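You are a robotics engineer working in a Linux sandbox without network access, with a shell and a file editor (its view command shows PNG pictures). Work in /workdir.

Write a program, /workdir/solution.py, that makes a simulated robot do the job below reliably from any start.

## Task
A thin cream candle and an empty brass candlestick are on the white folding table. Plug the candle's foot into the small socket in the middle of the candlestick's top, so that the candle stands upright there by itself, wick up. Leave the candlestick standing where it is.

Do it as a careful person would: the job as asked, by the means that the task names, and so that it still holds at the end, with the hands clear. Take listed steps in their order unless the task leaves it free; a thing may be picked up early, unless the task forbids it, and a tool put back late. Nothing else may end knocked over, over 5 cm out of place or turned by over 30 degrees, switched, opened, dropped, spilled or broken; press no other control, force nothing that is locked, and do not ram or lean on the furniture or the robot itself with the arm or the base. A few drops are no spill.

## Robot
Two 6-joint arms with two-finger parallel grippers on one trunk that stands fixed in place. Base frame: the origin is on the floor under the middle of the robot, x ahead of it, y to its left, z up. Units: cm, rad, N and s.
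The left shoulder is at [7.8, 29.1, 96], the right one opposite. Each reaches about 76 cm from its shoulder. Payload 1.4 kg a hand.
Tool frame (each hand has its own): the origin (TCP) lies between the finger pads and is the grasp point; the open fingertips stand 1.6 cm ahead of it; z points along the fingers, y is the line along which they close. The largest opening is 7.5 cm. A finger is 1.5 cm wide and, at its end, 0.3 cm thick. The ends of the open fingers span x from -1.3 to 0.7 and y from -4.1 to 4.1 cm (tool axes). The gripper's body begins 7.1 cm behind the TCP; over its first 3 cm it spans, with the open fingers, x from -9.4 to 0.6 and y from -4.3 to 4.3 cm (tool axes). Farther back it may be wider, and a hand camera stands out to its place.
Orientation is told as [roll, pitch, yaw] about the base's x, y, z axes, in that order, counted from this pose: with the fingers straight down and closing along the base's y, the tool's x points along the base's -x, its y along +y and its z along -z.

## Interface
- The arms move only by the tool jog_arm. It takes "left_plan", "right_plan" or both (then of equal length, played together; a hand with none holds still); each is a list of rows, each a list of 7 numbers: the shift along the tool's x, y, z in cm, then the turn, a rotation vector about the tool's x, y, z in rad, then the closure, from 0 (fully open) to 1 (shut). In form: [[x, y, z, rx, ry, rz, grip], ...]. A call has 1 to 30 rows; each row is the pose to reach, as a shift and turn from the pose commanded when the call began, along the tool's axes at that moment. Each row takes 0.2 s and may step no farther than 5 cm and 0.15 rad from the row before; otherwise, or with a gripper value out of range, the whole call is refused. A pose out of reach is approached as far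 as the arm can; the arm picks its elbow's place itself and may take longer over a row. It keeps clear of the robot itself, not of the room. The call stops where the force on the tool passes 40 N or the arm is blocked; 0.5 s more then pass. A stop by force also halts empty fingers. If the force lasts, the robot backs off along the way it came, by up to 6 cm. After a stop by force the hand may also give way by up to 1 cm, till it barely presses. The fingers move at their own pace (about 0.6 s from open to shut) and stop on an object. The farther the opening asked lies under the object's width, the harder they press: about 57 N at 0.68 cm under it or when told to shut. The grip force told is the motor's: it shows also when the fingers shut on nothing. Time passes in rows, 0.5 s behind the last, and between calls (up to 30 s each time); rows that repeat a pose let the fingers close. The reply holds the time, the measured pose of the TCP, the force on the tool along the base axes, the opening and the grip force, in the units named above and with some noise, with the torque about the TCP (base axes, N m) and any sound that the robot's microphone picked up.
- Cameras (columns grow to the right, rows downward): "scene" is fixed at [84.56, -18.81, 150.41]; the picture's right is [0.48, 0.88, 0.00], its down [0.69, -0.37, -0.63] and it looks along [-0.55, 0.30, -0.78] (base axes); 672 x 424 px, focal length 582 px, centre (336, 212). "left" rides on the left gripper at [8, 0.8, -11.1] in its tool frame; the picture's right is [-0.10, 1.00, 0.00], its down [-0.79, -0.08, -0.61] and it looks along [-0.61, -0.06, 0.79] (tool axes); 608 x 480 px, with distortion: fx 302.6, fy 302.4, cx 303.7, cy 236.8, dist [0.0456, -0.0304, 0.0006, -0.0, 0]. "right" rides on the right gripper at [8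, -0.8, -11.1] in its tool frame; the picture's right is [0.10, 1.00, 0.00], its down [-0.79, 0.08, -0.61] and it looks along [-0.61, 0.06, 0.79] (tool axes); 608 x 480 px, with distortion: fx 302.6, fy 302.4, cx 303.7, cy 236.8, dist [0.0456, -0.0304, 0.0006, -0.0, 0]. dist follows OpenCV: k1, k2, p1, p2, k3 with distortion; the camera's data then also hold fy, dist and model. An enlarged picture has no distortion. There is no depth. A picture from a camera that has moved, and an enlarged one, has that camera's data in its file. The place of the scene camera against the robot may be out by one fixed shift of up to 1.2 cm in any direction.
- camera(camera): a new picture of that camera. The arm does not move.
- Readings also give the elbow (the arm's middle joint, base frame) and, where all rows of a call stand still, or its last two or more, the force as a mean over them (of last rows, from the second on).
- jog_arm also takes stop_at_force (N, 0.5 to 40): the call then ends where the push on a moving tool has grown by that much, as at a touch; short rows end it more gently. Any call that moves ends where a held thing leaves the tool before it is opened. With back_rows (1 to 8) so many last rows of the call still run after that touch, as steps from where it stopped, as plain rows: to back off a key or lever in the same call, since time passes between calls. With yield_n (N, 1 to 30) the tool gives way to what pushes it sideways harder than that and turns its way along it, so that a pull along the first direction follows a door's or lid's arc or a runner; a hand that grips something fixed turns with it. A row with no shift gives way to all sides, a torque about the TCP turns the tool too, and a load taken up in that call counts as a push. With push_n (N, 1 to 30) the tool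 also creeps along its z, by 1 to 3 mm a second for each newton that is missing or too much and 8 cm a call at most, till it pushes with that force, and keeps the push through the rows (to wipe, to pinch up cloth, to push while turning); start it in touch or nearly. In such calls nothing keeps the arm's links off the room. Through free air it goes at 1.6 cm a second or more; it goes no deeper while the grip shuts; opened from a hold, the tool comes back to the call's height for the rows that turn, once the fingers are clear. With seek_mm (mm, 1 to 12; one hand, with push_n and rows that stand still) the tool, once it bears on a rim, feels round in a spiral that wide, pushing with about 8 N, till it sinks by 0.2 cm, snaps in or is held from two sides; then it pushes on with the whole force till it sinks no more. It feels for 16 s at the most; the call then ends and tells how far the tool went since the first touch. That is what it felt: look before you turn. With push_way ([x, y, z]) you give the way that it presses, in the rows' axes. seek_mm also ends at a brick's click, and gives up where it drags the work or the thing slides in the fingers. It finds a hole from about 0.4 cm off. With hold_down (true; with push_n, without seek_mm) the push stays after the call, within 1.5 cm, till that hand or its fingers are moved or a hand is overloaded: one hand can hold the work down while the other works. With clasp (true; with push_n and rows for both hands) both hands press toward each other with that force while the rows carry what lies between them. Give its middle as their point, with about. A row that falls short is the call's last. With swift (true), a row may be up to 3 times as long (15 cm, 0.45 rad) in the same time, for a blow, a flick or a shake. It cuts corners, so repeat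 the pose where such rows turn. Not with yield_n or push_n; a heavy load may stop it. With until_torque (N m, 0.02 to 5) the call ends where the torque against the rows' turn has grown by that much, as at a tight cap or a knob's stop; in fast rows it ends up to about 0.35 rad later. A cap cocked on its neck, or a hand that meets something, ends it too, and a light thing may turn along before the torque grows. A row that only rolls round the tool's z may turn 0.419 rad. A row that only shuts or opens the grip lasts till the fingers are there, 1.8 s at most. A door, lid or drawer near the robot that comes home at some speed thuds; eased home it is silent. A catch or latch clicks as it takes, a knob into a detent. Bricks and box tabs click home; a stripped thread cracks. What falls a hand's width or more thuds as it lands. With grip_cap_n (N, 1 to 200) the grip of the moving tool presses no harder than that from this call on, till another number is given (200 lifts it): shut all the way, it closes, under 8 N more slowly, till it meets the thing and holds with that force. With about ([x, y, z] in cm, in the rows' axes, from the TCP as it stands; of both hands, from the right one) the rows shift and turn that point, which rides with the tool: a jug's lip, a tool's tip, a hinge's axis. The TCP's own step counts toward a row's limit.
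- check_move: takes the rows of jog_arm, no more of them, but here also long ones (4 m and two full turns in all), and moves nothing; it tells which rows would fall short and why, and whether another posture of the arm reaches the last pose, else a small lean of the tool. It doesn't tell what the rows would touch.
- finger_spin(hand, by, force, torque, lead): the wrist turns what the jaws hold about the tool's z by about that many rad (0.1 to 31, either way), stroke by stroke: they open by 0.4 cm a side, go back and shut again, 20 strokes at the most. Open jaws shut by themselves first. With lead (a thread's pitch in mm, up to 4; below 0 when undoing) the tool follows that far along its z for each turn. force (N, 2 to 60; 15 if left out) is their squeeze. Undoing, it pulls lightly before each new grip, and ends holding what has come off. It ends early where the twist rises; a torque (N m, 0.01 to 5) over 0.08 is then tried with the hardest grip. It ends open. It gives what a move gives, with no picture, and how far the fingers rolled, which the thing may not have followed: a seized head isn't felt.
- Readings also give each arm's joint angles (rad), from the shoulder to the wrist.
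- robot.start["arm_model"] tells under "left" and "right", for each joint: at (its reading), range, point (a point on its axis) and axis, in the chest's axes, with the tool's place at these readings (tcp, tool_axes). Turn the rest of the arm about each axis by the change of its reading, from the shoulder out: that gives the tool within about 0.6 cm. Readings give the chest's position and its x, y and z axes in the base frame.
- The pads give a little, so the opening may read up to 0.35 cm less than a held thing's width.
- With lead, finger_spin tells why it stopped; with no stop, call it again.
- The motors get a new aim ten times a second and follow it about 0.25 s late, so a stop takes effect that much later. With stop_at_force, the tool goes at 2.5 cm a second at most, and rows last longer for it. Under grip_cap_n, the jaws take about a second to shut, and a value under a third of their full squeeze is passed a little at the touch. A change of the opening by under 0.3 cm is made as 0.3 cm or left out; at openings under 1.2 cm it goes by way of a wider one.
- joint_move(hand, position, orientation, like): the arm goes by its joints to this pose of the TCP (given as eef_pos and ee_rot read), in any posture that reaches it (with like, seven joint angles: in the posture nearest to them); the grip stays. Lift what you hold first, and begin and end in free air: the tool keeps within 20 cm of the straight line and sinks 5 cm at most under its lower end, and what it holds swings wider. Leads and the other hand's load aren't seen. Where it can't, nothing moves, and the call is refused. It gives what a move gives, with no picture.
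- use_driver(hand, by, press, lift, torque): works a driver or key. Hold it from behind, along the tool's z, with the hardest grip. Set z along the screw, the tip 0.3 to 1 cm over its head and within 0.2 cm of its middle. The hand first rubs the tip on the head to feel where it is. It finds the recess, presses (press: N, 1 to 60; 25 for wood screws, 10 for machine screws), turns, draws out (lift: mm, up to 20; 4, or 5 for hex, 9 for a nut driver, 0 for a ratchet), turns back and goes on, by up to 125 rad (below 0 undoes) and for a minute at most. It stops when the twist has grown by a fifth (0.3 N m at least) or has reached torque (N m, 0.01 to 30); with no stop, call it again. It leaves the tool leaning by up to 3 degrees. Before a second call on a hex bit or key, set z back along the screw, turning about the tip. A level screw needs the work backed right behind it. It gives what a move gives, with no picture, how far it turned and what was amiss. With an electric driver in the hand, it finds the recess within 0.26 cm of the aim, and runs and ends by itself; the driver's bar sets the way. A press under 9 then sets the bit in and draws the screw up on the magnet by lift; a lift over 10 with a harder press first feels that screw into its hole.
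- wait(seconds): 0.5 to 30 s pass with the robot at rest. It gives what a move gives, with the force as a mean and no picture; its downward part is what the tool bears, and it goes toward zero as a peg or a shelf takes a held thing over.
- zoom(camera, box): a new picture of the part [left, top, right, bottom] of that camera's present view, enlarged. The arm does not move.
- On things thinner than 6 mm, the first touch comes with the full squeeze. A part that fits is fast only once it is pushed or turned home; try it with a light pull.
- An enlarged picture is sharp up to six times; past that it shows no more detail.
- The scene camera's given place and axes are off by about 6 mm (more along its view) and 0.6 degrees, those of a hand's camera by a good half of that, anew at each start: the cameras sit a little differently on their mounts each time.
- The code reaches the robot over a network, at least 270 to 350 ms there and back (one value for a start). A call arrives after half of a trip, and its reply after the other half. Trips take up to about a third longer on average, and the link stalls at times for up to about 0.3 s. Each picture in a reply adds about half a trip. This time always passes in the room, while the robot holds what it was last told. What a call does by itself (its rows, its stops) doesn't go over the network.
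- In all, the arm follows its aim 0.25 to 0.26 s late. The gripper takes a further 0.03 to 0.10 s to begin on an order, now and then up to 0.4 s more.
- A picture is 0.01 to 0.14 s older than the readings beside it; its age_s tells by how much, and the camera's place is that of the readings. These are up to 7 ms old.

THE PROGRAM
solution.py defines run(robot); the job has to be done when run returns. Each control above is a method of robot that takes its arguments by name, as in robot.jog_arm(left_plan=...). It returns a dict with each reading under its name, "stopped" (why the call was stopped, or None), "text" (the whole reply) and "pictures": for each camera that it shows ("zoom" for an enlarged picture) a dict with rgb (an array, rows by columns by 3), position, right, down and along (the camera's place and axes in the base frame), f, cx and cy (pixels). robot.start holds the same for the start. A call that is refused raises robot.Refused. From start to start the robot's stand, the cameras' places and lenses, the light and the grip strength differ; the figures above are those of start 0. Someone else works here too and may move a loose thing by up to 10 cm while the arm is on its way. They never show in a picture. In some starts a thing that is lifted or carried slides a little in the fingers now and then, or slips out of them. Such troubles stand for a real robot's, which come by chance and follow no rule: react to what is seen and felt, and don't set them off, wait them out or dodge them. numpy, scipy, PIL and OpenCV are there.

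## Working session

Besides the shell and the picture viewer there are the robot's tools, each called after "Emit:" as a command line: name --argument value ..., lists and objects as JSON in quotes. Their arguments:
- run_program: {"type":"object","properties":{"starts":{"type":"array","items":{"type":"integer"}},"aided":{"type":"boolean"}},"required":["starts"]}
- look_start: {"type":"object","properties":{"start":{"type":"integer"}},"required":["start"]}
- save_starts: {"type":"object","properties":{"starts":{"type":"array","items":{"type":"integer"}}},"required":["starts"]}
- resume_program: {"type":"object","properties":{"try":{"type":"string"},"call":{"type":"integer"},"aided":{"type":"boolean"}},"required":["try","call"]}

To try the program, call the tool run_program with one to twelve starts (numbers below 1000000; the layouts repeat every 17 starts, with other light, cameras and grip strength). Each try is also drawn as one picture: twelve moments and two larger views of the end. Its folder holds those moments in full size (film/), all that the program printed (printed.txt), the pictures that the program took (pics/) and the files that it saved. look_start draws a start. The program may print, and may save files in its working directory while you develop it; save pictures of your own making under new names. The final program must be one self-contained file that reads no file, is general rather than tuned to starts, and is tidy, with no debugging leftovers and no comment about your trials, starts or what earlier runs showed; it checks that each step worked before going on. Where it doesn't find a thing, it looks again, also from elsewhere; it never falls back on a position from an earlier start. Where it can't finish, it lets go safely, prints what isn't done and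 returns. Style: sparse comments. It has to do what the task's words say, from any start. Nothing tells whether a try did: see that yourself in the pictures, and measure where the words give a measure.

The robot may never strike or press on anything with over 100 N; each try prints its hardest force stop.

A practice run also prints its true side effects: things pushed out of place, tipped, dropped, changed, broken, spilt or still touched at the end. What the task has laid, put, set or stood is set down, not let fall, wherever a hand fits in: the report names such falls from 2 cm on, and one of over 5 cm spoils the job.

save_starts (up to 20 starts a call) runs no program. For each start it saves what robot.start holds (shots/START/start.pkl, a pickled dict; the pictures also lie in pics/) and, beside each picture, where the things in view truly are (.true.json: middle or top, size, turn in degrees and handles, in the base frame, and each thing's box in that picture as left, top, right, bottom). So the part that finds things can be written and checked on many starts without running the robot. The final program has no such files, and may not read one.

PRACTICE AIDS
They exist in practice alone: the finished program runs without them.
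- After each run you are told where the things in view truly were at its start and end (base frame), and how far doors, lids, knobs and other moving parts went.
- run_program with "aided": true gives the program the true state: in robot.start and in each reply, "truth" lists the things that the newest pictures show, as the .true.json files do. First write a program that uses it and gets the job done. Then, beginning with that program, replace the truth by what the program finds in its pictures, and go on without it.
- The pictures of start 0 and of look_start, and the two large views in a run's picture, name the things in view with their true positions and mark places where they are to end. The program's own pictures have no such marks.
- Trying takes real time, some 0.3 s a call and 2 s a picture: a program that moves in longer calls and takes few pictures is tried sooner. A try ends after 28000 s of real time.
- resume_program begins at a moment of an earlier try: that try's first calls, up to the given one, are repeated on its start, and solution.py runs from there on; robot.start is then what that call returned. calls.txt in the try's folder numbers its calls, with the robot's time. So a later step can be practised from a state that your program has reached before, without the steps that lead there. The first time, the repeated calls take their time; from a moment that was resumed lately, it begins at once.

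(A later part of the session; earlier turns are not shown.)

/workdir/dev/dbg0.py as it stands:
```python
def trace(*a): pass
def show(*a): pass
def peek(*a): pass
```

```bash
cd /workdir/dev; ls; cat build.sh; wc -l kin.py see.py act.py dbg.py; cat act.py
```

```text
act.py
act_v1.py
act_v2.py
body.py
build.sh
cal1.pkl
cal1.py
cal2.py
chain.py
dbg.py
dbg0.py
e1.py
e2.py
e3.py
ecommon.py
fits.py
kin.py
lag.py
lag2.py
logw.py
picks.py
pk.sh
res.sh
see.py
see_v1.py
sol.py
stair.sh
strip.py
t_kin.py
t_lean.py
t_reach.py
t_see.py
t_see2.py
tau.py
util.py
vis0.py
x1.py
x2.py
x3.py
x4.py
x5.py
x6.py
x7.py
x8.py
x9.py
xp.py
#!/bin/bash
# build.sh [extra.py] -> debug build ; build.sh final -> clean build
cd /workdir/dev
( echo "import itertools"; echo; echo "import cv2"; cat kin.py; echo; echo; grep -v '^import cv2\|^from kin\|^from dbg0' see.py | sed '1{/^$/d}'; echo; echo; grep -v '^import itertools\|^from see' act.py | sed '1{/^$/d}' ) > body.py
if [ "$1" = final ]; then python3 strip.py body.py > ../solution.py
else ( cat body.py; echo; echo; cat dbg.py; [ -n "$1" ] && cat $1 ) > ../solution.py; fi
cp ../solution.py sol.py; python3 -c "import sol"
   91 kin.py
  377 see.py
  928 act.py
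   58 dbg.py
 1454 total
import itertools
from see import *

OPEN_WIDTH = 7.5
HOLD_HEIGHT = 4.3
ENTRY_LEAN = 10 * DEG
DIP_STEP = 0.007
# Friction lets a joint rest this far (rad) behind its command, at the least.
JOINT_LAG = np.array([3, 11, 7, 7, 6, 5]) * 1e-3
# The hand's outline as spheres (x, y, z, radius) in its tool frame.
HAND_SPHERES = np.array(
    [(8, 0, -11.1, 2.6), (3.5, 0, -12.5, 1.5), (-4.4, 0, -13, 3.6), (-4.4, 0, -18.5, 4.0)]
    + [(x, y, -8.6, 2.0) for x in (-7.6, -4.4, -1.2) for y in (-3.6, 0, 3.6)]
    + [(x, y, z, 1.4) for x, z in ((-0.7, -4.8), (-4.2, -4.8), (-1.2, -2.2)) for y in (-2.6, 2.6)])
TIP_SPHERES = np.array([(-0.3, y, 0.6, 1.0) for y in (-2.2, 2.2)])


class Setback(Exception):
    """A step didn't work out; the job is taken up again from what is seen then."""


class BadHold(Setback):
    """The candle has to be laid down and taken anew."""


class DeadEnd(Exception):
    """The job can't be finished."""


class Arm:
    def __init__(self, robot, name):
        self.robot, self.name = robot, name
        start = robot.start
        self.kin = Kinematics(start["arm_model"][name], np.array(start["chest position"]))
        self.read(start)
        self.lens = Lens(start["pictures"][name])
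        self.mount = self.axes.T @ (self.lens.pos - self.pos), self.axes.T @ self.lens.axes
        self.aim, self.lead = self.q.copy(), np.zeros(6)
        self.width = self.opening
        self.held = None
        self.adrift = False

    def read(self, reply):
        self.pos = np.array(reply[self.name + "_eef_pos"], float)
        self.axes = Rotation.from_euler("xyz", reply[self.name + "_ee_rot"]).as_matrix() @ TOOL_DOWN
        self.q = self.kin.inverse(self.pos, self.axes)[0]
        self.opening = reply[self.name + "_opening"]
        self.angles = list(reply[self.name + "_joint angles"])

    def read_camera(self, lens):
        self.axes = lens.axes @ self.mount[1].T
        self.pos = lens.pos - self.axes @ self.mount[0]
        self.q = self.kin.inverse(self.pos, self.axes)[0]

    def camera_lens(self):
        self.lens.pos, self.lens.axes = self.pos + self.axes @ self.mount[0], self.axes @ self.mount[1]
        return self.lens

    def to_tool(self, foot, axis):
        return self.axes.T @ (foot - self.pos), self.axes.T @ axis

    def candle(self):
        return self.pos + self.axes @ self.held[0], self.axes @ self.held[1]

    def joints(self, pos, axes):
        q, spare, room = self.kin.inverse(pos, axes)
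        if spare < 0.25 or room < -0.12:
            raise Setback(f"the {self.name} arm doesn't reach")
        return np.clip(q, self.kin.range[:, 0] + 0.02, self.kin.range[:, 1] - 0.02)

    def spheres(self, q):
        """Rough body of the arm: hand first, then fingertips and load, then the links."""
        pos, axes = self.kin.forward(q)
        local = [HAND_SPHERES, TIP_SPHERES]
        if self.held is not None:
            local.append([(*(self.held[0] + self.held[1] * h), RADIUS) for h in np.linspace(1, LENGTH - 1, 4)])
        local = np.vstack(local)
        elbow, wrist = self.kin.link_ends(q)
        links = [(*(elbow + (wrist - elbow) * t), 4.5) for t in (0, 0.33, 0.67, 1)]
        return np.vstack([np.column_stack([pos + local[:, :3] @ axes.T, local[:, 3]]), links])

    def play(self, path, widths=None):
        """One row for each posture, each joint commanded ahead by the lag of its friction; false if cut short."""
        widths = np.broadcast_to(self.width if widths is None else widths, len(path))
        sag = self.aim - self.q - self.lead
        if np.abs(path[-1] - self.q).max() > 0.3:
            sag = np.clip(sag, -0.004, 0.004)
        aims, last, lead = [], self.q.copy(), self.lead
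        for q in path:
            moves = np.abs(q - last) > 1e-3
            lead = np.where(moves, np.sign(q - last) * JOINT_LAG, lead)
            last = np.where(moves, q, last)
            aims.append(np.clip(q + sag + lead, self.kin.range[:, 0] + 0.005, self.kin.range[:, 1] - 0.005))
            aims[-1][2] = max(aims[-1][2], self.kin.zero[2] + 0.12)
        arrived = self.send(aims, widths)
        self.lead = np.clip(self.aim - self.q - sag, -JOINT_LAG, JOINT_LAG) * arrived
        return arrived

    def send(self, aims, widths):
        plan = [(self.aim, self.width)]
        for aim, width in zip(aims, widths):
            count = int(self.rows_between(plan[-1][0], aim, 3.5, 0.12)) + 1
            plan += [(q, width) for q in np.linspace(plan[-1][0], aim, count + 1)[1:]]
        for first in range(1, len(plan), 24):
            pos, axes = self.kin.forward(self.aim)
            rows = []
            for aim, width in plan[first:first + 24]:
                p, r = self.kin.forward(aim)
                closure = np.clip(1 - width / OPEN_WIDTH, 0, 1)
                rows.append([float(v) for v in (*(axes.T @ (p - pos)), *rotvec(axes.T @ r), closure)])
            reply = self.robot.jog_arm(**{self.name + "_plan": rows})
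            self.read(reply)
            self.aim, self.width = self.q.copy() if reply["stopped"] else aim, width
            fell_short = any("out of reach" in key for key in reply)
            self.adrift |= fell_short
            trace(self.name, "cut short", reply["stopped"], [v for k, v in reply.items() if "out of reach" in k]) if reply["stopped"] or fell_short else 0
            if self.held is not None and width == 0 and self.opening < 1.5:
                self.held = None
                raise Setback("the candle slipped out of the fingers")
            if reply["stopped"] or fell_short:
                return False
        return True

    def anchor(self):
        """Commands the present pose outright: a row that fell short leaves the command unknown."""
        q = self.q.copy()
        orientation = Rotation.from_matrix(self.axes @ TOOL_DOWN).as_euler("xyz")
        try:
            self.read(self.robot.joint_move(hand=self.name, position=self.pos.tolist(), orientation=orientation.tolist(), like=self.angles))
            self.adrift = False
        except self.robot.Refused:
            trace("anchor refused")
            pass
        trace("anchor", np.rint(1000 * (self.aim - q)), np.rint(1000 * (self.q - q)))
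        self.aim, self.lead = q, np.zeros(6)

    def rows_between(self, a, b, stride, turn):
        (p, r), (next_p, next_r) = self.kin.forward(a), self.kin.forward(b)
        return max(np.linalg.norm(next_p - p) / stride, np.linalg.norm(rotvec(r.T @ next_r)) / turn)

    def steps(self, corners, stride):
        """Postures along a joint path, at most `stride` cm apart and eased at both ends."""
        fine = np.vstack([np.linspace(a, b, 12, endpoint=False) for a, b in zip(corners, corners[1:])] + [corners[-1]])
        rows = [self.rows_between(a, b, stride, 0.085) + 1e-9 for a, b in zip(fine, fine[1:])]
        along = np.concatenate([[0], np.cumsum(rows)])
        number = np.arange(1, int(np.ceil(along[-1])) + 3)
        pace = np.minimum(1, 0.4 * np.minimum(number, number[::-1]))
        marks = np.cumsum(pace) / pace.sum() * along[-1]
        return np.column_stack([np.interp(marks, along, column) for column in fine.T])

    def glide(self, pos, axes=None, width=None, stride=1.5):
        """Straight move of the tool."""
        turn = np.zeros(3) if axes is None else rotvec(axes @ self.axes.T)
        shares = np.linspace(0, 1, int(np.linalg.norm(pos - self.pos) / 2) + 2)[1:]
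        corners = [self.joints(self.pos + (pos - self.pos) * t, rot(turn * t) @ self.axes) for t in shares]
        return self.play(self.steps([self.q] + corners, stride), width)

    def settle(self, pos, axes, within, width=None, stride=1.5):
        for _ in range(3):
            arrived = self.glide(pos, axes, width, stride)
            if not arrived or np.linalg.norm(self.pos - pos) < within:
                break
        return arrived

    def back_off(self, shift):
        """Moves by `shift`, and toward the shoulder as well where the arm is too short for that."""
        self.lead = self.aim - self.q
        inward = unit((self.kin.base - self.pos) * (1, 1, 0))
        spare = self.kin.inverse(self.pos + shift, self.axes)[1]
        self.glide(self.pos + shift + inward * 1.3 * max(0, 0.6 - spare), stride=1.0)

    def slopes(self):
        """How the held candle's foot and its axis change with each joint, per rad."""
        def candle(q):
            pos, axes = self.kin.forward(q)
            return np.concatenate([pos + axes @ self.held[0], axes @ self.held[1]])

        return np.array([candle(self.q + step) - candle(self.q) for step in 1e-3 * np.eye(6)]).T / 1e-3

    def turn_joints(self, dip=0.0, pitch=0.0, swing=0.0, roll=0.0, rows=1):
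        """Turns single joints while friction holds the others; `dip` at the shoulder moves the hand almost plumb."""
        change = np.array([0, dip, 0, pitch, swing, roll])
        self.send([self.aim + change * (row + 1) / rows for row in range(rows)], [self.width] * rows)
        self.lead = np.clip(self.aim - self.q, -JOINT_LAG, JOINT_LAG)

    def dip_step(self, way):
        """The shoulder's next step down (1) or up (-1), with the slack of its friction taken up."""
        return way * max(DIP_STEP, JOINT_LAG[1] - way * (self.aim - self.q)[1])

    def dip_to(self, height):
        """Lowers the tool to this height, or until it rests lightly on something."""
        for _ in range(8):
            if self.pos[2] <= height or (self.aim - self.q)[1] > 4 * JOINT_LAG[1]:
                return
            self.turn_joints(self.dip_step(1))

    def trim_foot(self, spot):
        """Brings the held candle's foot over the spot with the wrist alone."""
        for _ in range(5):
            slopes = self.slopes()[:2, 3:5]
            turns = np.linalg.solve(slopes, (spot - self.candle()[0])[:2])
            turns *= np.abs(turns) * np.linalg.norm(slopes, axis=0) > 0.05
            if not turns.any():
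                return
            self.turn_joints(0, *np.clip(0.7 * turns + 0.002 * np.sign(turns), -0.02, 0.02))

    def lift_foot(self, height):
        for _ in range(20):
            if self.candle()[0][2] >= height:
                return
            self.turn_joints(self.dip_step(-1), rows=2)
        raise Setback("the candle doesn't come up")

    def shut(self):
        self.send([self.aim] * 3, [0] * 3)

    def open(self, width):
        """Takes back what the command lies beyond a thing that the tool presses on, and opens the fingers."""
        self.lead = np.clip(self.aim - self.q, -JOINT_LAG, JOINT_LAG)
        self.send([self.q + self.lead] * 4, [self.width] + [width] * 3)


def level_way(heading):
    return np.array([np.cos(heading), np.sin(heading), 0.0])


def heading_to(arm, point):
    return np.arctan2(point[1] - arm.kin.base[1], point[0] - arm.kin.base[0])


def pitched_axes(heading, pitch):
    out = level_way(heading)
    z, x = out * np.cos(pitch) - UP * np.sin(pitch), -UP * np.cos(pitch) - out * np.sin(pitch)
    return np.column_stack([x, np.cross(z, x), z])


def grasp_axes(axis, lean, roll, toward):
    """Tool axes for a lying candle: x toward its foot (or its wick), leaning along it and rolled about it."""
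    ahead = -axis * toward
    side = unit(np.cross(ahead, UP))
    down = np.cross(ahead, side) * np.cos(roll) + side * np.sin(roll)
    z = down * np.cos(lean) + ahead * np.sin(lean)
    x = ahead * np.cos(lean) - down * np.sin(lean)
    return np.column_stack([x, np.cross(z, x), z])


def grasp_point(centre, axes, width):
    """The TCP at which the lower fingertip meets the table, with the candle's axis between the fingers."""
    corners = np.array([(x, y * (width / 2 + 0.3), 1.6) for x in (-1.1, 0.5) for y in (-1, 1)]) @ axes.T
    return centre - axes[:, 2] * (RADIUS + corners[:, 2].min()) / axes[2, 2]


def planned_hold(height, lean=0.0):
    """Foot and axis of the candle in the tool frame after a grasp at this height above its foot."""
    turn = rot([0, -lean, 0])
    return turn @ (height, 0, 0.9), turn @ (-1, 0, 0)


def upright_pose(held, foot, heading):
    """Tool pose that stands the held candle upright with its foot at the given point."""
    level = pitched_axes(heading, 0.0)
    axes = turn_onto(level @ held[1], UP) @ level
    return foot - axes @ held[0], axes


class Job:
    def __init__(self, robot):
        self.robot = robot
        self.arms = {name: Arm(robot, name) for name in ("right", "left")}
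        self.scene = Lens(robot.start["pictures"]["scene"])
        self.ground = table_grid(1.0, TABLE_Z)
        self.table_votes = np.zeros(self.ground.shape[:2])
        self.rim = self.socket = None
        self.seen_rim = {}
        self.wick_way = np.zeros(3)
        self.pick_pose = None
        self.plug_tries = 0
        self.plugged = False
        self.short_arms = set()

    def other(self, arm):
        return self.arms["left" if arm.name == "right" else "right"]

    def carrier(self):
        return next((arm for arm in self.arms.values() if arm.held is not None), None)

    # Looking

    def look(self, camera, centre=None, size=None):
        """A new picture, enlarged to about `size` cm round `centre` if these are given."""
        arm = self.arms.get(camera)
        lens = arm.camera_lens() if arm else self.scene
        zoom = 1 if centre is None else min(6, lens.size[1] / (size * lens.scale(centre)))
        if zoom < 1.15:
            picture = self.robot.camera(camera=camera)["pictures"][camera]
        else:
            half = lens.size / zoom / 2
            middle = np.clip(lens.project(centre), half, lens.size - half)
            box = [float(v) for v in (*np.maximum(middle - half, 0), *np.minimum(middle + half, lens.size))]
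            picture = self.robot.zoom(camera=camera, box=box)["pictures"]["zoom"]
        view = View(picture)
        view.camera = camera
        if arm:
            arm.read_camera(view)
        return view

    def note_table(self, view):
        uv = view.project(self.ground)
        near = np.linalg.norm(self.ground - view.pos, axis=2) < (200 if view.camera == "scene" else 32)
< truncated lines 370-684 >
..., 10, -18, 18, -26, 26) if np.isfinite(base) else ():
                axes = grasp_axes(axis, 0, roll * DEG, 1)
                costs.append(base + self.strain(arm, centre - axes[:, 2], axes, 2.0)[0] + 0.3 * abs(roll) + 0.015 * roll ** 2)
        return min(costs)

    def laying_pose(self, arm):
        """A pose that lays the held candle where a hand can take it to the socket, or as near to that as this hand can."""
        middle = arm.held[0] + arm.held[1] * LENGTH / 2
        here = arm.pos + arm.axes @ middle
        toward = -np.sign(arm.held[1][0])
        level = turn_onto(arm.held[1], np.array([-toward, 0, 0]))
        socket_strains = [(a, self.socket_strain(a, planned_hold(HOLD_HEIGHT))) for a in self.arms.values()]
        options = []
        for (centre, edge), angle in itertools.product(zip(*self.free_spots()), np.arange(0, 360, 20) * DEG):
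            axis, way = level_way(angle), np.linalg.norm((centre - here)[:2])
            for roll in (0, -12, 12, -22, 22, -30, 30) if way < 24 and edge > 5.5 + 3 * abs(axis[0]) else ():
                axes = grasp_axes(axis, 0, roll * DEG, toward) @ level
                strain, q = self.strain(arm, centre - axes @ middle, axes, 1.5)
                if np.isfinite(strain):
                    cost = 0.5 * strain + 0.008 * roll ** 2 + 0.3 * way + 1.5 * max(0, 10 - edge)
                    options.append((cost + self.regrasp_cost(centre, axis, socket_strains), q))
                    break
        options.sort(key=lambda o: o[0])
        trace("lay", len(options), [o[0] for o in options[:3]])
        return next((arm.kin.forward(q) for _, q in options if self.clearance(arm, q) > 2.2), self.pick_pose)

    def lay_down(self, arm):
        pos, axes = self.laying_pose(arm)
        self.park(self.other(arm))
        self.travel(arm, pos + UP * 3.5 + unit((arm.kin.base - pos) * (1, 1, 0)), axes)
        arm.glide(pos + UP * 1.0, axes)
        for _ in range(7):
            before = arm.pos[2]
            arm.glide(np.array([*pos[:2], before - 0.7]), axes, stride=0.4)
            trace("lower", before - arm.pos[2], arm.pos[2] - pos[2])
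            if before - arm.pos[2] < 0.2:
                break
        else:
            raise Setback("the candle doesn't meet the table")
        self.wick_way, arm.held = arm.candle()[1], None
        widths = np.array([2.0, 2.3, 2.6, 2.9, 3.2, 3.2])
        arm.play([arm.joints(arm.pos + UP * abs(axes[2, 1]) * (w - 2) / 2, arm.axes) for w in widths], widths)
        peek(self)
        arm.back_off(-arm.axes[:, 2] * 8)
        self.park(arm)

    # Plugging in

    def watch_from_aside(self, arm):
        """Sets the free hand's camera on the candlestick, across the line of sight of the carrying hand."""
        eye = self.other(arm)
        heading = heading_to(arm, self.rim)
        at_socket = arm.kin.inverse(*upright_pose(arm.held, self.rim, heading))[0]
        others = np.vstack([arm.spheres(at_socket), arm.spheres(arm.q)])
        options = []
        for swing, distance in itertools.product((-24, -12, 0, 12, 24), (31, 35, 39, 44)):
            angle = heading_to(eye, self.rim) + swing * DEG
            axes = pitched_axes(angle, 38 * DEG)
            pos = self.rim + UP * 6 - distance * level_way(angle) - axes @ eye.mount[0]
            strain, q = self.strain(eye, pos, axes, 1.0)
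            if np.isfinite(strain) and self.clearance(eye, q, others) > 3:
                options.append((strain + 0.5 * distance + 0.1 * abs(swing) - 40 * abs(np.sin(angle - heading)), pos, axes))
        if not options:
            self.park(eye)
            return
        self.travel(eye, *min(options, key=lambda o: o[0])[1:], OPEN_WIDTH)
        fit = self.stick_near(eye.name, self.rim) or self.stick_in(self.look(eye.name))
        if fit is None:
            raise Setback("the candlestick isn't where it was")
        self.note_stick(fit)

    def sighting(self, camera, offset, axis, reach):
        """The candle against the candlestick in a resting camera, or None where it can't be told."""
        rim, up = self.seen_rim[camera]
        view = self.look(camera, rim + UP * 1.0, 13 if camera == "scene" else 19)
        stick = fit_stick(view, rim, up, 1.0, 0.035, (1.0,), 0.03)
        show(stick, STICK, "side")
        if stick.share() < 0.4 or stick.tint() < 0.5:
            return None
        self.seen_rim[camera] = stick.origin, stick.axis
        askew = turn_onto(UP, stick.axis)
        candle = fit_candle(view, [(stick.origin + askew @ offset, askew @ axis)], reach, 0.12, (0.95, 1.0, 1.05))
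        show(candle, CANDLE, "side")
        return relate(candle, stick) if shows_foot(candle) else None

    def measure(self, arm, offset, axis, reach):
        """The candle's foot against the middle of the rim and its axis, as all cameras that show it have them."""
        view = self.look(arm.name, arm.candle()[0] + UP * 1.5, 11)
        before = arm.candle()
        candle = self.check_hold(arm, view)
        offset, axis = offset + candle.origin - before[0], unit(axis + candle.axis - before[1])
        sightings = list(filter(None, (self.sighting(camera, offset, axis, reach) for camera in list(self.seen_rim))))
        if sightings:
            offset, axis = fuse(sightings)[:2]
        if offset[2] < 2.0 and shows_foot(candle):
            askew = turn_onto(axis, candle.axis)
            stick = fit_stick(view, candle.origin - askew @ offset, askew @ UP, reach, 0.05, (0.93, 1.0, 1.07), 0.04)
            show(stick, STICK, "own")
            if stick.share(low=-2.1) > 0.6 and stick.tint(low=-2.1) > 0.5:
                sightings.append(relate(candle, stick))
        for s in sightings:
            trace("   sighting", s[0], np.degrees(s[1][:2]), s[2], s[3])
        if not sightings:
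            raise Setback("can't see the candle over the socket")
        result = fuse(sightings)
        if result[2] > 3.5 and len(sightings) == 3:
            result = min((fuse(pair) for pair in itertools.combinations(sightings, 2)), key=lambda r: r[2])
        trace("measure", result[0], np.degrees(result[1][:2]), result[2:])
        return result

    def check_plug_hold(self, arm):
        foot, axis = arm.held
        if not (3.1 < -foot @ axis < 7.5 and axis[0] < -0.8 and np.isfinite(self.socket_strain(arm, arm.held, 0.5))):
            raise BadHold("this hold doesn't serve for the socket")

    def approach(self, arm):
        """Carries the candle, upright, to a little above the socket."""
        for _ in range(3):
            self.check_plug_hold(arm)
            self.watch_from_aside(arm)
            self.check_plug_hold(arm)
            heading = heading_to(arm, self.rim)
            self.travel(arm, *upright_pose(arm.held, self.rim + UP * 3.2 - 6 * level_way(heading), heading))
            self.check_hold(arm)
            self.check_plug_hold(arm)
            if not any(self.stick_moved(camera) for camera in (self.other(arm).name, "scene")):
                arm.settle(*upright_pose(arm.held, self.rim + UP * 3.2, heading), 0.4)
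                return
        raise Setback("the candlestick doesn't stay in its place")

    def locate_socket(self, arm, reach):
        """Notes the rim and the vertical as they lie in the carrying arm's readings; true if the cameras are sure."""
        rim, up = self.socket
        foot, read_axis = arm.candle()
        offset, axis, misfit, doubt = self.measure(arm, foot - rim, turn_onto(up, UP) @ read_axis, reach)
        self.check_plug_hold(arm)
        arm.read(self.robot.wait(seconds=0.5))
        foot, read_axis = arm.candle()
        self.socket = foot - offset, turn_onto(axis, read_axis) @ UP
        return misfit < 4 and doubt < 0.12

    def line_up(self, arm, out, side):
        """Hangs the candle over the socket, leaning to the side so that the low edge of its foot enters first."""
        # Pressing makes the soft wrist give way outward, so the aim lies a little inward.
        entry = -0.15 * side - 0.1 * out
        lean = rot(-out * ENTRY_LEAN) @ rot(-side * 1.5 * DEG)
        sure = False
        for count in range(12):
            (rim, up), (foot, axis) = self.socket, arm.candle()
            dip = arm.slopes()[:3, 1]
            spot = rim + entry + dip * (foot - rim)[2] / dip[2]
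            miss = max(abs((foot - spot) @ out), abs((foot - spot) @ side))
            askew = np.linalg.norm(axis - lean @ up)
            trace("line", sure, np.array([out, side, UP]) @ (foot - spot), foot[2] - rim[2], askew / DEG)
            if sure and miss < 0.08 + 0.005 * count and askew < 3 * DEG and foot[2] < rim[2] + 2.3:
                return
            if miss > 0.3 or askew > 2.5 * DEG or foot[2] > rim[2] + 2.0:
                axes = turn_onto(axis, lean @ up) @ arm.axes
                pos = rim + entry + 0.1 * out + 1.4 * UP - axes @ arm.held[0]
                if arm.kin.inverse(pos, axes)[1] < 0.3:
                    self.short_arms.add(arm.name)
                    raise BadHold(f"the {arm.name} arm doesn't reach the socket")
                arm.settle(pos, axes, 0.3, stride=0.6)
            else:
                arm.trim_foot(spot)
            arm.lift_foot(rim[2] + 0.8)
            sure = self.locate_socket(arm, 1.0)
        raise Setback("can't line the candle up with the socket")

    def set_in(self, arm, side):
        """Lowers the leaning candle into the socket and rights it there; false if it doesn't go home."""
        rim, up = self.socket

        def depth():
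            return rim[2] - arm.candle()[0][2]

        for _ in range(16):
            arm.turn_joints(arm.dip_step(1))
            if depth() > -0.25:
                break
        roll = (up - arm.candle()[1]) @ side / (arm.slopes()[3:, 5] @ side)
        landed, pressed = depth(), 0.0
        trace("landed", np.array([np.cross(side, UP), side, UP]) @ (arm.candle()[0] - rim))
        for count, (share, drag) in enumerate(((0.08, 0), (0.08, 0.1), (0.08, 0.15), (0.2, 0.1), (0.28, 0.05), (0.28, 0))):
            slopes = arm.slopes()[:3]
            aside = 0.6 * ((rim - arm.candle()[0]) @ side + drag) - roll * share * slopes[:, 5] @ side
            dip = DIP_STEP * (pressed < 1.2 + depth() - landed)
            pressed -= dip * slopes[2, 1]
            arm.turn_joints(dip, swing=aside / (slopes[:, 4] @ side), roll=roll * share, rows=2)
            trace("right", np.array([np.cross(side, UP), side, UP]) @ (arm.candle()[0] - rim))
            if count >= 3 and depth() < 0.4:
                trace("RESULT out")
                return False
        for _ in range(6):
            before = depth()
            arm.turn_joints(DIP_STEP, rows=2)
            trace("push", np.array([np.cross(side, UP), side, UP]) @ (arm.candle()[0] - rim))
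            if depth() > SOCKET_DEPTH - 0.3 and depth() - before < 0.2:
                break
        peek(self)
        seated = self.is_seated([arm.name, *self.seen_rim])
        trace("RESULT", seated, depth())
        return abs(depth() - SOCKET_DEPTH) < 0.6 if seated is None else seated and depth() > 1.0

    def plug(self, arm):
        self.plug_tries += 1
        self.approach(arm)
        self.socket = self.rim, UP
        self.locate_socket(arm, 3.0)
        out = level_way(heading_to(arm, self.socket[0]))
        side = np.cross(UP, out)
        for _ in range(4):
            self.line_up(arm, out, side)
            if self.set_in(arm, side):
                return
            arm.lift_foot(self.socket[0][2] + 0.8)
        raise Setback("the candle doesn't go into the socket")

    def is_seated(self, cameras):
        """Whether the candle stands at the bottom of the socket; None if none of the cameras tells."""
        depths = []
        for camera in dict.fromkeys(cameras):
            rim, up = self.seen_rim.get(camera, (self.rim, UP))
            stick = fit_stick(self.look(camera, rim + UP * 1.0, 20), rim, up, 3.0, 0.1, (0.86, 0.93, 1.0, 1.07, 1.15))
            show(stick, STICK, "seat")
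            if stick.share() > 0.4 and stick.tint() > 0.5:
                depths.append(depth_in_socket(stick))
        depths = [d for d in depths if d is not None]
        trace("seated", depths)
        return np.median(depths) > SOCKET_DEPTH - 0.6 if depths else None

    def let_go(self, arm):
        arm.held, self.plugged = None, True
        arm.open(4.5)
        arm.back_off(UP * 0.5 - unit(arm.axes[:, 2] * (1, 1, 0)) * 9)
        peek(self)

    # The whole job

    def attempt(self):
        """One round from whatever state things are in; true once the candle is seen standing in the socket."""
        arm = self.carrier()
        if arm:
            self.find_stick()
            self.check_hold(arm)
        else:
            candle = self.survey()
            if candle is None:
                return True
            arm, final = self.choose_grasp(*candle)
            self.pick(arm, *candle, final)
            if not final:
                self.lay_down(arm)
                return False
        self.plug(arm)
        self.let_go(arm)
        return bool(self.is_seated([arm.name, *self.seen_rim]))

    def withdraw(self):
        """Takes the hands, and the candle if one holds it, straight out of where they work."""
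        for arm in self.arms.values():
            near_socket = self.rim is not None and np.linalg.norm(arm.pos - self.rim - UP * 5) < 8
            if arm.held is not None:
                if near_socket:
                    arm.lift_foot(min(arm.candle()[0][2] + 3.5, self.rim[2] + 3.5))
                    arm.back_off(unit((arm.kin.base - arm.pos) * (1, 1, 0)) * 7)
            else:
                if near_socket or arm.pos[2] < TABLE_Z + 6:
                    arm.open(4.0)
                    arm.back_off(-arm.axes[:, 2] * 8)
                self.park(arm)

    def recover(self, lay_down):
        for _ in range(3):
            try:
                self.withdraw()
                if lay_down and self.carrier():
                    self.lay_down(self.carrier())
                return
            except (Setback, self.robot.Refused) as trouble:
                print("While clearing up:", trouble)


def run(robot):
    robot = Logged(robot)
    job = Job(robot)
    trouble = "the candle isn't seen standing in the socket"
    for _ in range(12):
        try:
            if job.attempt():
                job.recover(lay_down=False)
                print("Done: the candle stands in the candlestick.")
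                peek(job)
                return
            job.recover(lay_down=False)
        except (Setback, robot.Refused) as setback:
            trouble = setback
            print("Trying again:", setback)
            trace("SETBACK", setback)
            job.recover(lay_down=isinstance(setback, BadHold) or job.plug_tries >= 3)
        except DeadEnd as dead_end:
            trouble = dead_end
            break
    job.recover(lay_down=True)
    print("Not done, the candle isn't plugged into the candlestick:", trouble)
```

```bash
cd /workdir/dev; sed -n 366,690p act.py
```

```text
        for swing, out in ((0, 30), (-20, 34), (20, 34), (0, 42), (-40, 34), (40, 34)):
            view = self.look("scene")
            self.note_table(view)
            yield view
            for arm in self.arms.values():
                if arm.held is None:
                    heading = heading_to(arm, (60, 0)) + swing * DEG * np.sign(-arm.kin.base[1])
                    place = arm.kin.base + out * level_way(heading)
                    try:
                        self.park(self.other(arm))
                        self.travel(arm, np.array([*place[:2], TABLE_Z + 29]), pitched_axes(heading, 57 * DEG), OPEN_WIDTH)
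                    except Setback:
                        continue
                    yield self.look(arm.name)

    def survey(self):
        """Finds the candlestick and gives the lying candle's foot and axis, or None if it stands in the socket."""
        stick = candle = None
        for count, view in enumerate(self.views()):
            fit = self.stick_in(view) if stick is None or candle is None else None
            if fit:
                stick = fit
                self.note_stick(fit)
            if not (candle and candle[2]):
                candle = self.candle_in(view) or candle
            if stick and candle and (candle[2] or count >= 2):
                trace("survey", self.rim, candle)
                self.plugged = False
                return candle[:2]
            if fit and not candle and self.is_seated([view.camera]):
                self.plugged = True
                return None
        if stick and candle:
            return candle[:2]
        raise DeadEnd("can't find the " + ("candle on the table" if stick else "candlestick standing on the table"))

    def find_stick(self):
        fit = next(filter(None, map(self.stick_in, self.views())), None)
        if fit is None:
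            raise DeadEnd("can't find the candlestick standing on the table")
        self.note_stick(fit)

    # Moving

    def clearance(self, arm, q, others=None):
        """Least gap (cm) of the arm to the table, the candlestick and the other arm."""
        body = arm.spheres(q)
        hand = body[:len(HAND_SPHERES)]
        gaps = [(hand[:, 2] - hand[:, 3]).min() - TABLE_Z, (body[:, 2] - body[:, 3]).min() - TABLE_Z + 3]
        if self.rim is not None:
            aside = np.linalg.norm(body[:, :2] - self.rim[:2], axis=1)
            for radius, top in ((1.8, self.rim[2] + LENGTH * self.plugged), (3.6, TABLE_Z + 1.5)):
                gaps.append((np.hypot(np.maximum(aside - radius, 0), np.maximum(body[:, 2] - top, 0)) - body[:, 3]).min())
        if others is not None:
            apart = np.linalg.norm(body[:, None, :3] - others[:, :3], axis=2) - body[:, 3:] - others[:, 3]
            gaps.append(apart.min() - 2)
        return min(gaps)

    def travel(self, arm, pos, axes, width=None):
        """Long move by the joints, by way of a detour where the direct path isn't clear."""
        goal = arm.joints(pos, axes)
        if arm.adrift:
            arm.anchor()
        others = self.other(arm).spheres(self.other(arm).q)
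        ends = [min(3.0, self.clearance(arm, q, others) - 0.3) for q in (arm.q, goal)]

        def margin(corners):
            fine = np.vstack([np.linspace(a, b, 10) for a, b in zip(corners, corners[1:])])
            wanted = np.interp(np.linspace(0, 1, len(fine)), (0, 0.3, 0.7, 1), (ends[0], 3, 3, ends[1]))
            return min(self.clearance(arm, q, others) - w for q, w in zip(fine, wanted))

        def aside(q, back, rise):
            p, r = arm.kin.forward(q)
            q, spare, room = arm.kin.inverse(p + UP * rise - back * unit((p - arm.kin.base) * (1, 1, 0)), r)
            return [q] if spare > 0.5 and room > 0.02 else []

        shifts = ((0, 5), (5, 5), (8, 0), (3, 10), (10, 10), (15, 5), (8, 18), (16, 18))
        routes = [[]] + [aside((arm.q + goal) / 2, *s) for s in shifts] + [aside(arm.q, *s) + aside(goal, *s) for s in shifts]
        best = None
        for route in routes:
            score = margin([arm.q, *route, goal])
            if best is None or score > best[0]:
                best = score, route
            if score >= 0:
                break
        trace("travel", arm.name, pos, best[0], len(best[1]), ends)
        if best[0] < -2 or ends[1] < 0:
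            raise Setback(f"no clear way for the {arm.name} arm")
        self.seen_rim.pop(arm.name, None)
        if not arm.play(arm.steps([arm.q, *best[1], goal], 2.5), width):
            raise Setback(f"the {arm.name} arm was stopped on its way")

    def park(self, arm):
        """Takes an empty hand off the table, unless it is well away already."""
        reach = (arm.pos - arm.kin.base)[:2]
        inward = reach[1] * np.sign(-arm.kin.base[1])
        if arm.held is None and (np.linalg.norm(reach) > 37 or inward > 22):
            heading = 0.3 * heading_to(arm, (60, 0))
            place = arm.kin.base + 30 * level_way(heading)
            self.travel(arm, np.array([*place[:2], TABLE_Z + 27]), pitched_axes(heading, 60 * DEG))

    # Planning

    def strain(self, arm, pos, axes, spare_wanted):
        """How near the pose is to the arm's limits (infinite where it can't be taken), and its posture."""
        q, spare, room = arm.kin.inverse(pos, axes)
        if spare < spare_wanted or room < 0.0:
            return np.inf, q
        return 3 * max(0, spare_wanted + 2 - spare) + 40 * max(0, 0.15 - room), q

    def socket_strain(self, arm, held, spare_wanted=1.5):
        if arm.name in self.short_arms:
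            return np.inf
        heading = heading_to(arm, self.rim)
        return max(self.strain(arm, *upright_pose(held, self.rim + UP * h, heading), spare_wanted)[0] for h in (-2, 2))

    def best_grasp(self, arm, foot, axis, final, slack=0.0):
        """(cost, hold height, lean, roll, toward) of the best grasp; a final one also has to reach the socket."""
        options = []
        ways = [(HOLD_HEIGHT, 1)] if final else [(h, t) for h in (LENGTH / 2, 2.5, LENGTH - 2.5) for t in (1, -1)]
        for (height, toward), lean in itertools.product(ways, (-15, -7, 0, 7, 14) if final else (-35, -25, -12, 0, 12, 24)):
            base = 0.3 * abs(lean - 4)
            base += self.socket_strain(arm, planned_hold(height, lean * DEG), 1.5 - slack) if final else 3 * abs(height - LENGTH / 2)
            for roll in range(-36, 37, 4) if np.isfinite(base) else ():
                axes = grasp_axes(axis, lean * DEG, roll * DEG, toward)
                strain, q = self.strain(arm, grasp_point(foot + axis * height, axes, 2.0), axes, 1.5 - slack)
                cost = base + strain + 0.3 * abs(roll) + 0.015 * roll ** 2 + 2 * max(0, abs(roll) - 28)
                if np.isfinite(cost):
                    options.append((cost, q, (height, lean * DEG, roll * DEG, toward)))
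        best = (np.inf,)
        for cost, q, grasp in sorted(options, key=lambda o: o[0]):
            if cost >= best[0]:
                break
            gap = self.clearance(arm, q)
            if gap > 0.8 - slack:
                best = min(best, (cost + 5 * max(0, 2.8 - gap), *grasp))
        return best

    def choose_grasp(self, foot, axis):
        """The hand, and whether its grasp leads to the socket or only to a better place on the table."""
        for final, limit in ((True, 45), (False, np.inf)):
            cost, name = min((self.best_grasp(arm, foot, axis, final)[0], name) for name, arm in self.arms.items())
            trace("grasp", final, name, cost)
            if cost < limit:
                return self.arms[name], final
        raise DeadEnd("the candle lies where no hand can take it")

    # Picking up and laying down

    def sight_candle(self, arm, foot, axis):
        view = self.look(arm.name)
        self.note_table(view)
        fit = fit_candle(view, [(foot, axis)], 2.5, 0.14)
        for foot, found in () if is_candle(fit) else candle_candidates(view)[:2]:
            if found @ axis < 0:
                foot, found = foot + found * LENGTH, -found
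            fit = fit_candle(view, [(foot, found)], 2.0, 0.17, (0.85, 0.92, 1.0, 1.08, 1.17))
            if is_candle(fit):
                break
        show(fit, CANDLE, "sight")
        if not is_candle(fit) or abs(fit.axis[2]) > 0.35:
            raise Setback("the candle isn't where it was")
        return fit.origin, fit.axis

    def hover(self, arm, foot, axis, final):
        """Brings the hand over the candle, until candle, wick end and grasp are confirmed from there."""
        for _ in range(5):
            cost, *grasp = self.best_grasp(arm, foot, axis, final, 0.8)
            if not np.isfinite(cost):
                raise Setback("no grasp from here")
            axes = grasp_axes(axis, *grasp[1:])
            self.travel(arm, grasp_point(foot + axis * grasp[0], axes, 4.0) - axes[:, 2] * 8, axes, OPEN_WIDTH)
            moved = self.stick_moved("scene")
            foot, axis = self.sight_candle(arm, foot, axis)
            if wick_sign(Fit(self.look(arm.name, foot + axis * LENGTH / 2, 12.5), CANDLE, foot, axis)) < 0:
                foot, axis = foot + axis * LENGTH, -axis
            self.wick_way = axis
            cost, *grasp = self.best_grasp(arm, foot, axis, final, 0.8)
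            trace("hover", cost, grasp, foot, axis)
            if np.isfinite(cost) and not moved:
                axes = grasp_axes(axis, *grasp[1:])
                aside = arm.axes.T @ (foot + axis * grasp[0] - arm.pos)
                if np.linalg.norm(aside[:2]) < 3.5 and np.linalg.norm(rotvec(axes @ arm.axes.T)) < 0.35:
                    return foot, axis, grasp
        raise Setback("the hand doesn't come to rest over the candle")

    def pick(self, arm, foot, axis, final):
        self.park(self.other(arm))
        foot, axis, (height, *angles) = self.hover(arm, foot, axis, final)
        for back in (2.6, 0.7, 0.7, 0.7):
            axes = grasp_axes(axis, *angles)
            if not arm.settle(grasp_point(foot + axis * height, axes, 4.0) - axes[:, 2] * back, axes, 0.3, 4.0):
                raise Setback("the hand was stopped above the candle")
            before = foot, axis
            foot, axis = self.sight_candle(arm, foot, axis)
            trace("pick", back, foot, axis, arm.to_tool(foot + axis * height, axis)[0])
            if np.linalg.norm(foot - before[0]) + 5 * np.linalg.norm(axis - before[1]) > 2:
                raise Setback("the candle has moved")
            if back < 1 and abs(arm.to_tool(foot + axis * height, axis)[0][1]) < 0.45:
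                break
        else:
            raise Setback("the fingers don't come round the candle")
        # The table is felt for, as the camera's height is not sure; then the lower tip stays on it as the fingers narrow.
        axes, centre = grasp_axes(axis, *angles), foot + axis * height
        goal = grasp_point(centre, axes, 4.0)
        arm.glide(goal, axes, 4.0, stride=0.5)
        arm.dip_to(goal[2] - 0.9)
        trace("sink", arm.pos[2] - goal[2], arm.to_tool(centre, axis)[0], np.rint((arm.aim - arm.q) * 1000))
        if arm.pos[2] > goal[2] + 0.9:
            raise Setback("the fingers don't get down round the candle")
        centre[2] += arm.pos[2] - goal[2]
        widths = np.linspace(4.0, 2.2, 8)
        arm.play([arm.joints(grasp_point(centre, axes, w), axes) for w in widths], widths)
        arm.dip_to(grasp_point(centre, axes, 2.0)[2])
        trace("sink", arm.pos[2] - grasp_point(centre, axes, 2.2)[2], arm.to_tool(centre, axis)[0], np.rint((arm.aim - arm.q) * 1000))
        arm.shut()
        if not 1.5 < arm.opening < 2.4:
            raise Setback("the fingers missed the candle")
        foot, axis = arm.to_tool(foot, axis)
        arm.held = foot * (1, 0, 1), unit(axis * (1, 0, 1))
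        self.pick_pose, self.plug_tries = (arm.pos, arm.axes), 0
        arm.back_off(UP * 3.5 - arm.axes[:, 2])
        fit = self.check_hold(arm)
        trace("marks", end_marks(fit))
        if final and end_marks(fit)[0][1] > WICK_MARK:
            arm.held = arm.held[0] + arm.held[1] * LENGTH, -arm.held[1]
            raise BadHold("the candle is held wick down")

    def check_hold(self, arm, view=None):
        """Measures how the candle sits in the fingers."""
        view = view or self.look(arm.name)
        foot, axis = arm.candle()
        fit = fit_candle(view, [(foot, axis)], 0.8, 0.04, (0.97, 1.0, 1.03))
        if not (shows_foot(fit) or shows_top(fit)):
            pads = foot + axis * ((arm.pos - foot) @ axis)
            turns = [rot(arm.axes[:, 1] * a * DEG) for a in (0, -10, 10, -20, 20, -32, 32)]
            fit = fit_candle(view, [(pads + r @ (foot - pads), r @ axis) for r in turns], 3.0, 0.07, (0.9, 0.95, 1.0, 1.05))
        show(fit, CANDLE, "hold")
        if not (shows_foot(fit) or shows_top(fit)):
            arm.shut()
            raise Setback("can't see the candle in the fingers")
        arm.held = arm.to_tool(fit.origin, fit.axis)
        trace("held", arm.held, "depth", arm.held[0][2] - arm.held[1][2] * arm.held[0][0] / arm.held[1][0], arm.opening)
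        return fit

    def free_spots(self):
        """Places for the candle's middle off the candlestick, and how far each is inside the table's edges."""
        inside = cv2.distanceTransform((blur(self.table_votes, 1) > -0.3).astype(np.uint8), cv2.DIST_L2, 3)
        known = blur(self.table_votes > 0.4, 2.5)
        away = np.linalg.norm(self.ground[..., :2] - self.rim[:2], axis=2)
        good = (inside > 5.5) & (known > 0.8) & (away > 9)
        good[1::2] = good[:, 1::2] = False
        return self.ground[good] + UP * RADIUS, inside[good]

    def regrasp_cost(self, centre, axis, socket_strains):
        """Rough cost of the final grasp for a candle lying there."""
        costs = [100.0]
        for arm, base in socket_strains:
            for roll in (0, -10, 10, -18, 18, -26, 26) if np.isfinite(base) else ():
                axes = grasp_axes(axis, 0, roll * DEG, 1)
                costs.append(base + self.strain(arm, centre - axes[:, 2], axes, 2.0)[0] + 0.3 * abs(roll) + 0.015 * roll ** 2)
        return min(costs)

    def laying_pose(self, arm):
        """A pose that lays the held candle where a hand can take it to the socket, or as near to that as this hand can."""
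        middle = arm.held[0] + arm.held[1] * LENGTH / 2
        here = arm.pos + arm.axes @ middle
        toward = -np.sign(arm.held[1][0])
        level = turn_onto(arm.held[1], np.array([-toward, 0, 0]))
        socket_strains = [(a, self.socket_strain(a, planned_hold(HOLD_HEIGHT))) for a in self.arms.values()]
        options = []
        for (centre, edge), angle in itertools.product(zip(*self.free_spots()), np.arange(0, 360, 20) * DEG):
            axis, way = level_way(angle), np.linalg.norm((centre - here)[:2])
            for roll in (0, -12, 12, -22, 22, -30, 30) if way < 24 and edge > 5.5 + 3 * abs(axis[0]) else ():
                axes = grasp_axes(axis, 0, roll * DEG, toward) @ level
                strain, q = self.strain(arm, centre - axes @ middle, axes, 1.5)
                if np.isfinite(strain):
                    cost = 0.5 * strain + 0.008 * roll ** 2 + 0.3 * way + 1.5 * max(0, 10 - edge)
                    options.append((cost + self.regrasp_cost(centre, axis, socket_strains), q))
                    break
        options.sort(key=lambda o: o[0])
        trace("lay", len(options), [o[0] for o in options[:3]])
        return next((arm.kin.forward(q) for _, q in options if self.clearance(arm, q) > 2.2), self.pick_pose)

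    def lay_down(self, arm):
        pos, axes = self.laying_pose(arm)
        self.park(self.other(arm))
        self.travel(arm, pos + UP * 3.5 + unit((arm.kin.base - pos) * (1, 1, 0)), axes)
        arm.glide(pos + UP * 1.0, axes)
        for _ in range(7):
            before = arm.pos[2]
            arm.glide(np.array([*pos[:2], before - 0.7]), axes, stride=0.4)
            trace("lower", before - arm.pos[2], arm.pos[2] - pos[2])
            if before - arm.pos[2] < 0.2:
                break
        else:
            raise Setback("the candle doesn't meet the table")
        self.wick_way, arm.held = arm.candle()[1], None
        widths = np.array([2.0, 2.3, 2.6, 2.9, 3.2, 3.2])
        arm.play([arm.joints(arm.pos + UP * abs(axes[2, 1]) * (w - 2) / 2, arm.axes) for w in widths], widths)
        peek(self)
        arm.back_off(-arm.axes[:, 2] * 8)
        self.park(arm)

    # Plugging in

    def watch_from_aside(self, arm):
        """Sets the free hand's camera on the candlestick, across the line of sight of the carrying hand."""
        eye = self.other(arm)
        heading = heading_to(arm, self.rim)
        at_socket = arm.kin.inverse(*upright_pose(arm.held, self.rim, heading))[0]
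        others = np.vstack([arm.spheres(at_socket), arm.spheres(arm.q)])
        options = []
        for swing, distance in itertools.product((-24, -12, 0, 12, 24), (31, 35, 39, 44)):
            angle = heading_to(eye, self.rim) + swing * DEG
            axes = pitched_axes(angle, 38 * DEG)
            pos = self.rim + UP * 6 - distance * level_way(angle) - axes @ eye.mount[0]
            strain, q = self.strain(eye, pos, axes, 1.0)
            if np.isfinite(strain) and self.clearance(eye, q, others) > 3:
                options.append((strain + 0.5 * distance + 0.1 * abs(swing) - 40 * abs(np.sin(angle - heading)), pos, axes))
        if not options:
            self.park(eye)
            return
        self.travel(eye, *min(options, key=lambda o: o[0])[1:], OPEN_WIDTH)
        fit = self.stick_near(eye.name, self.rim) or self.stick_in(self.look(eye.name))
```

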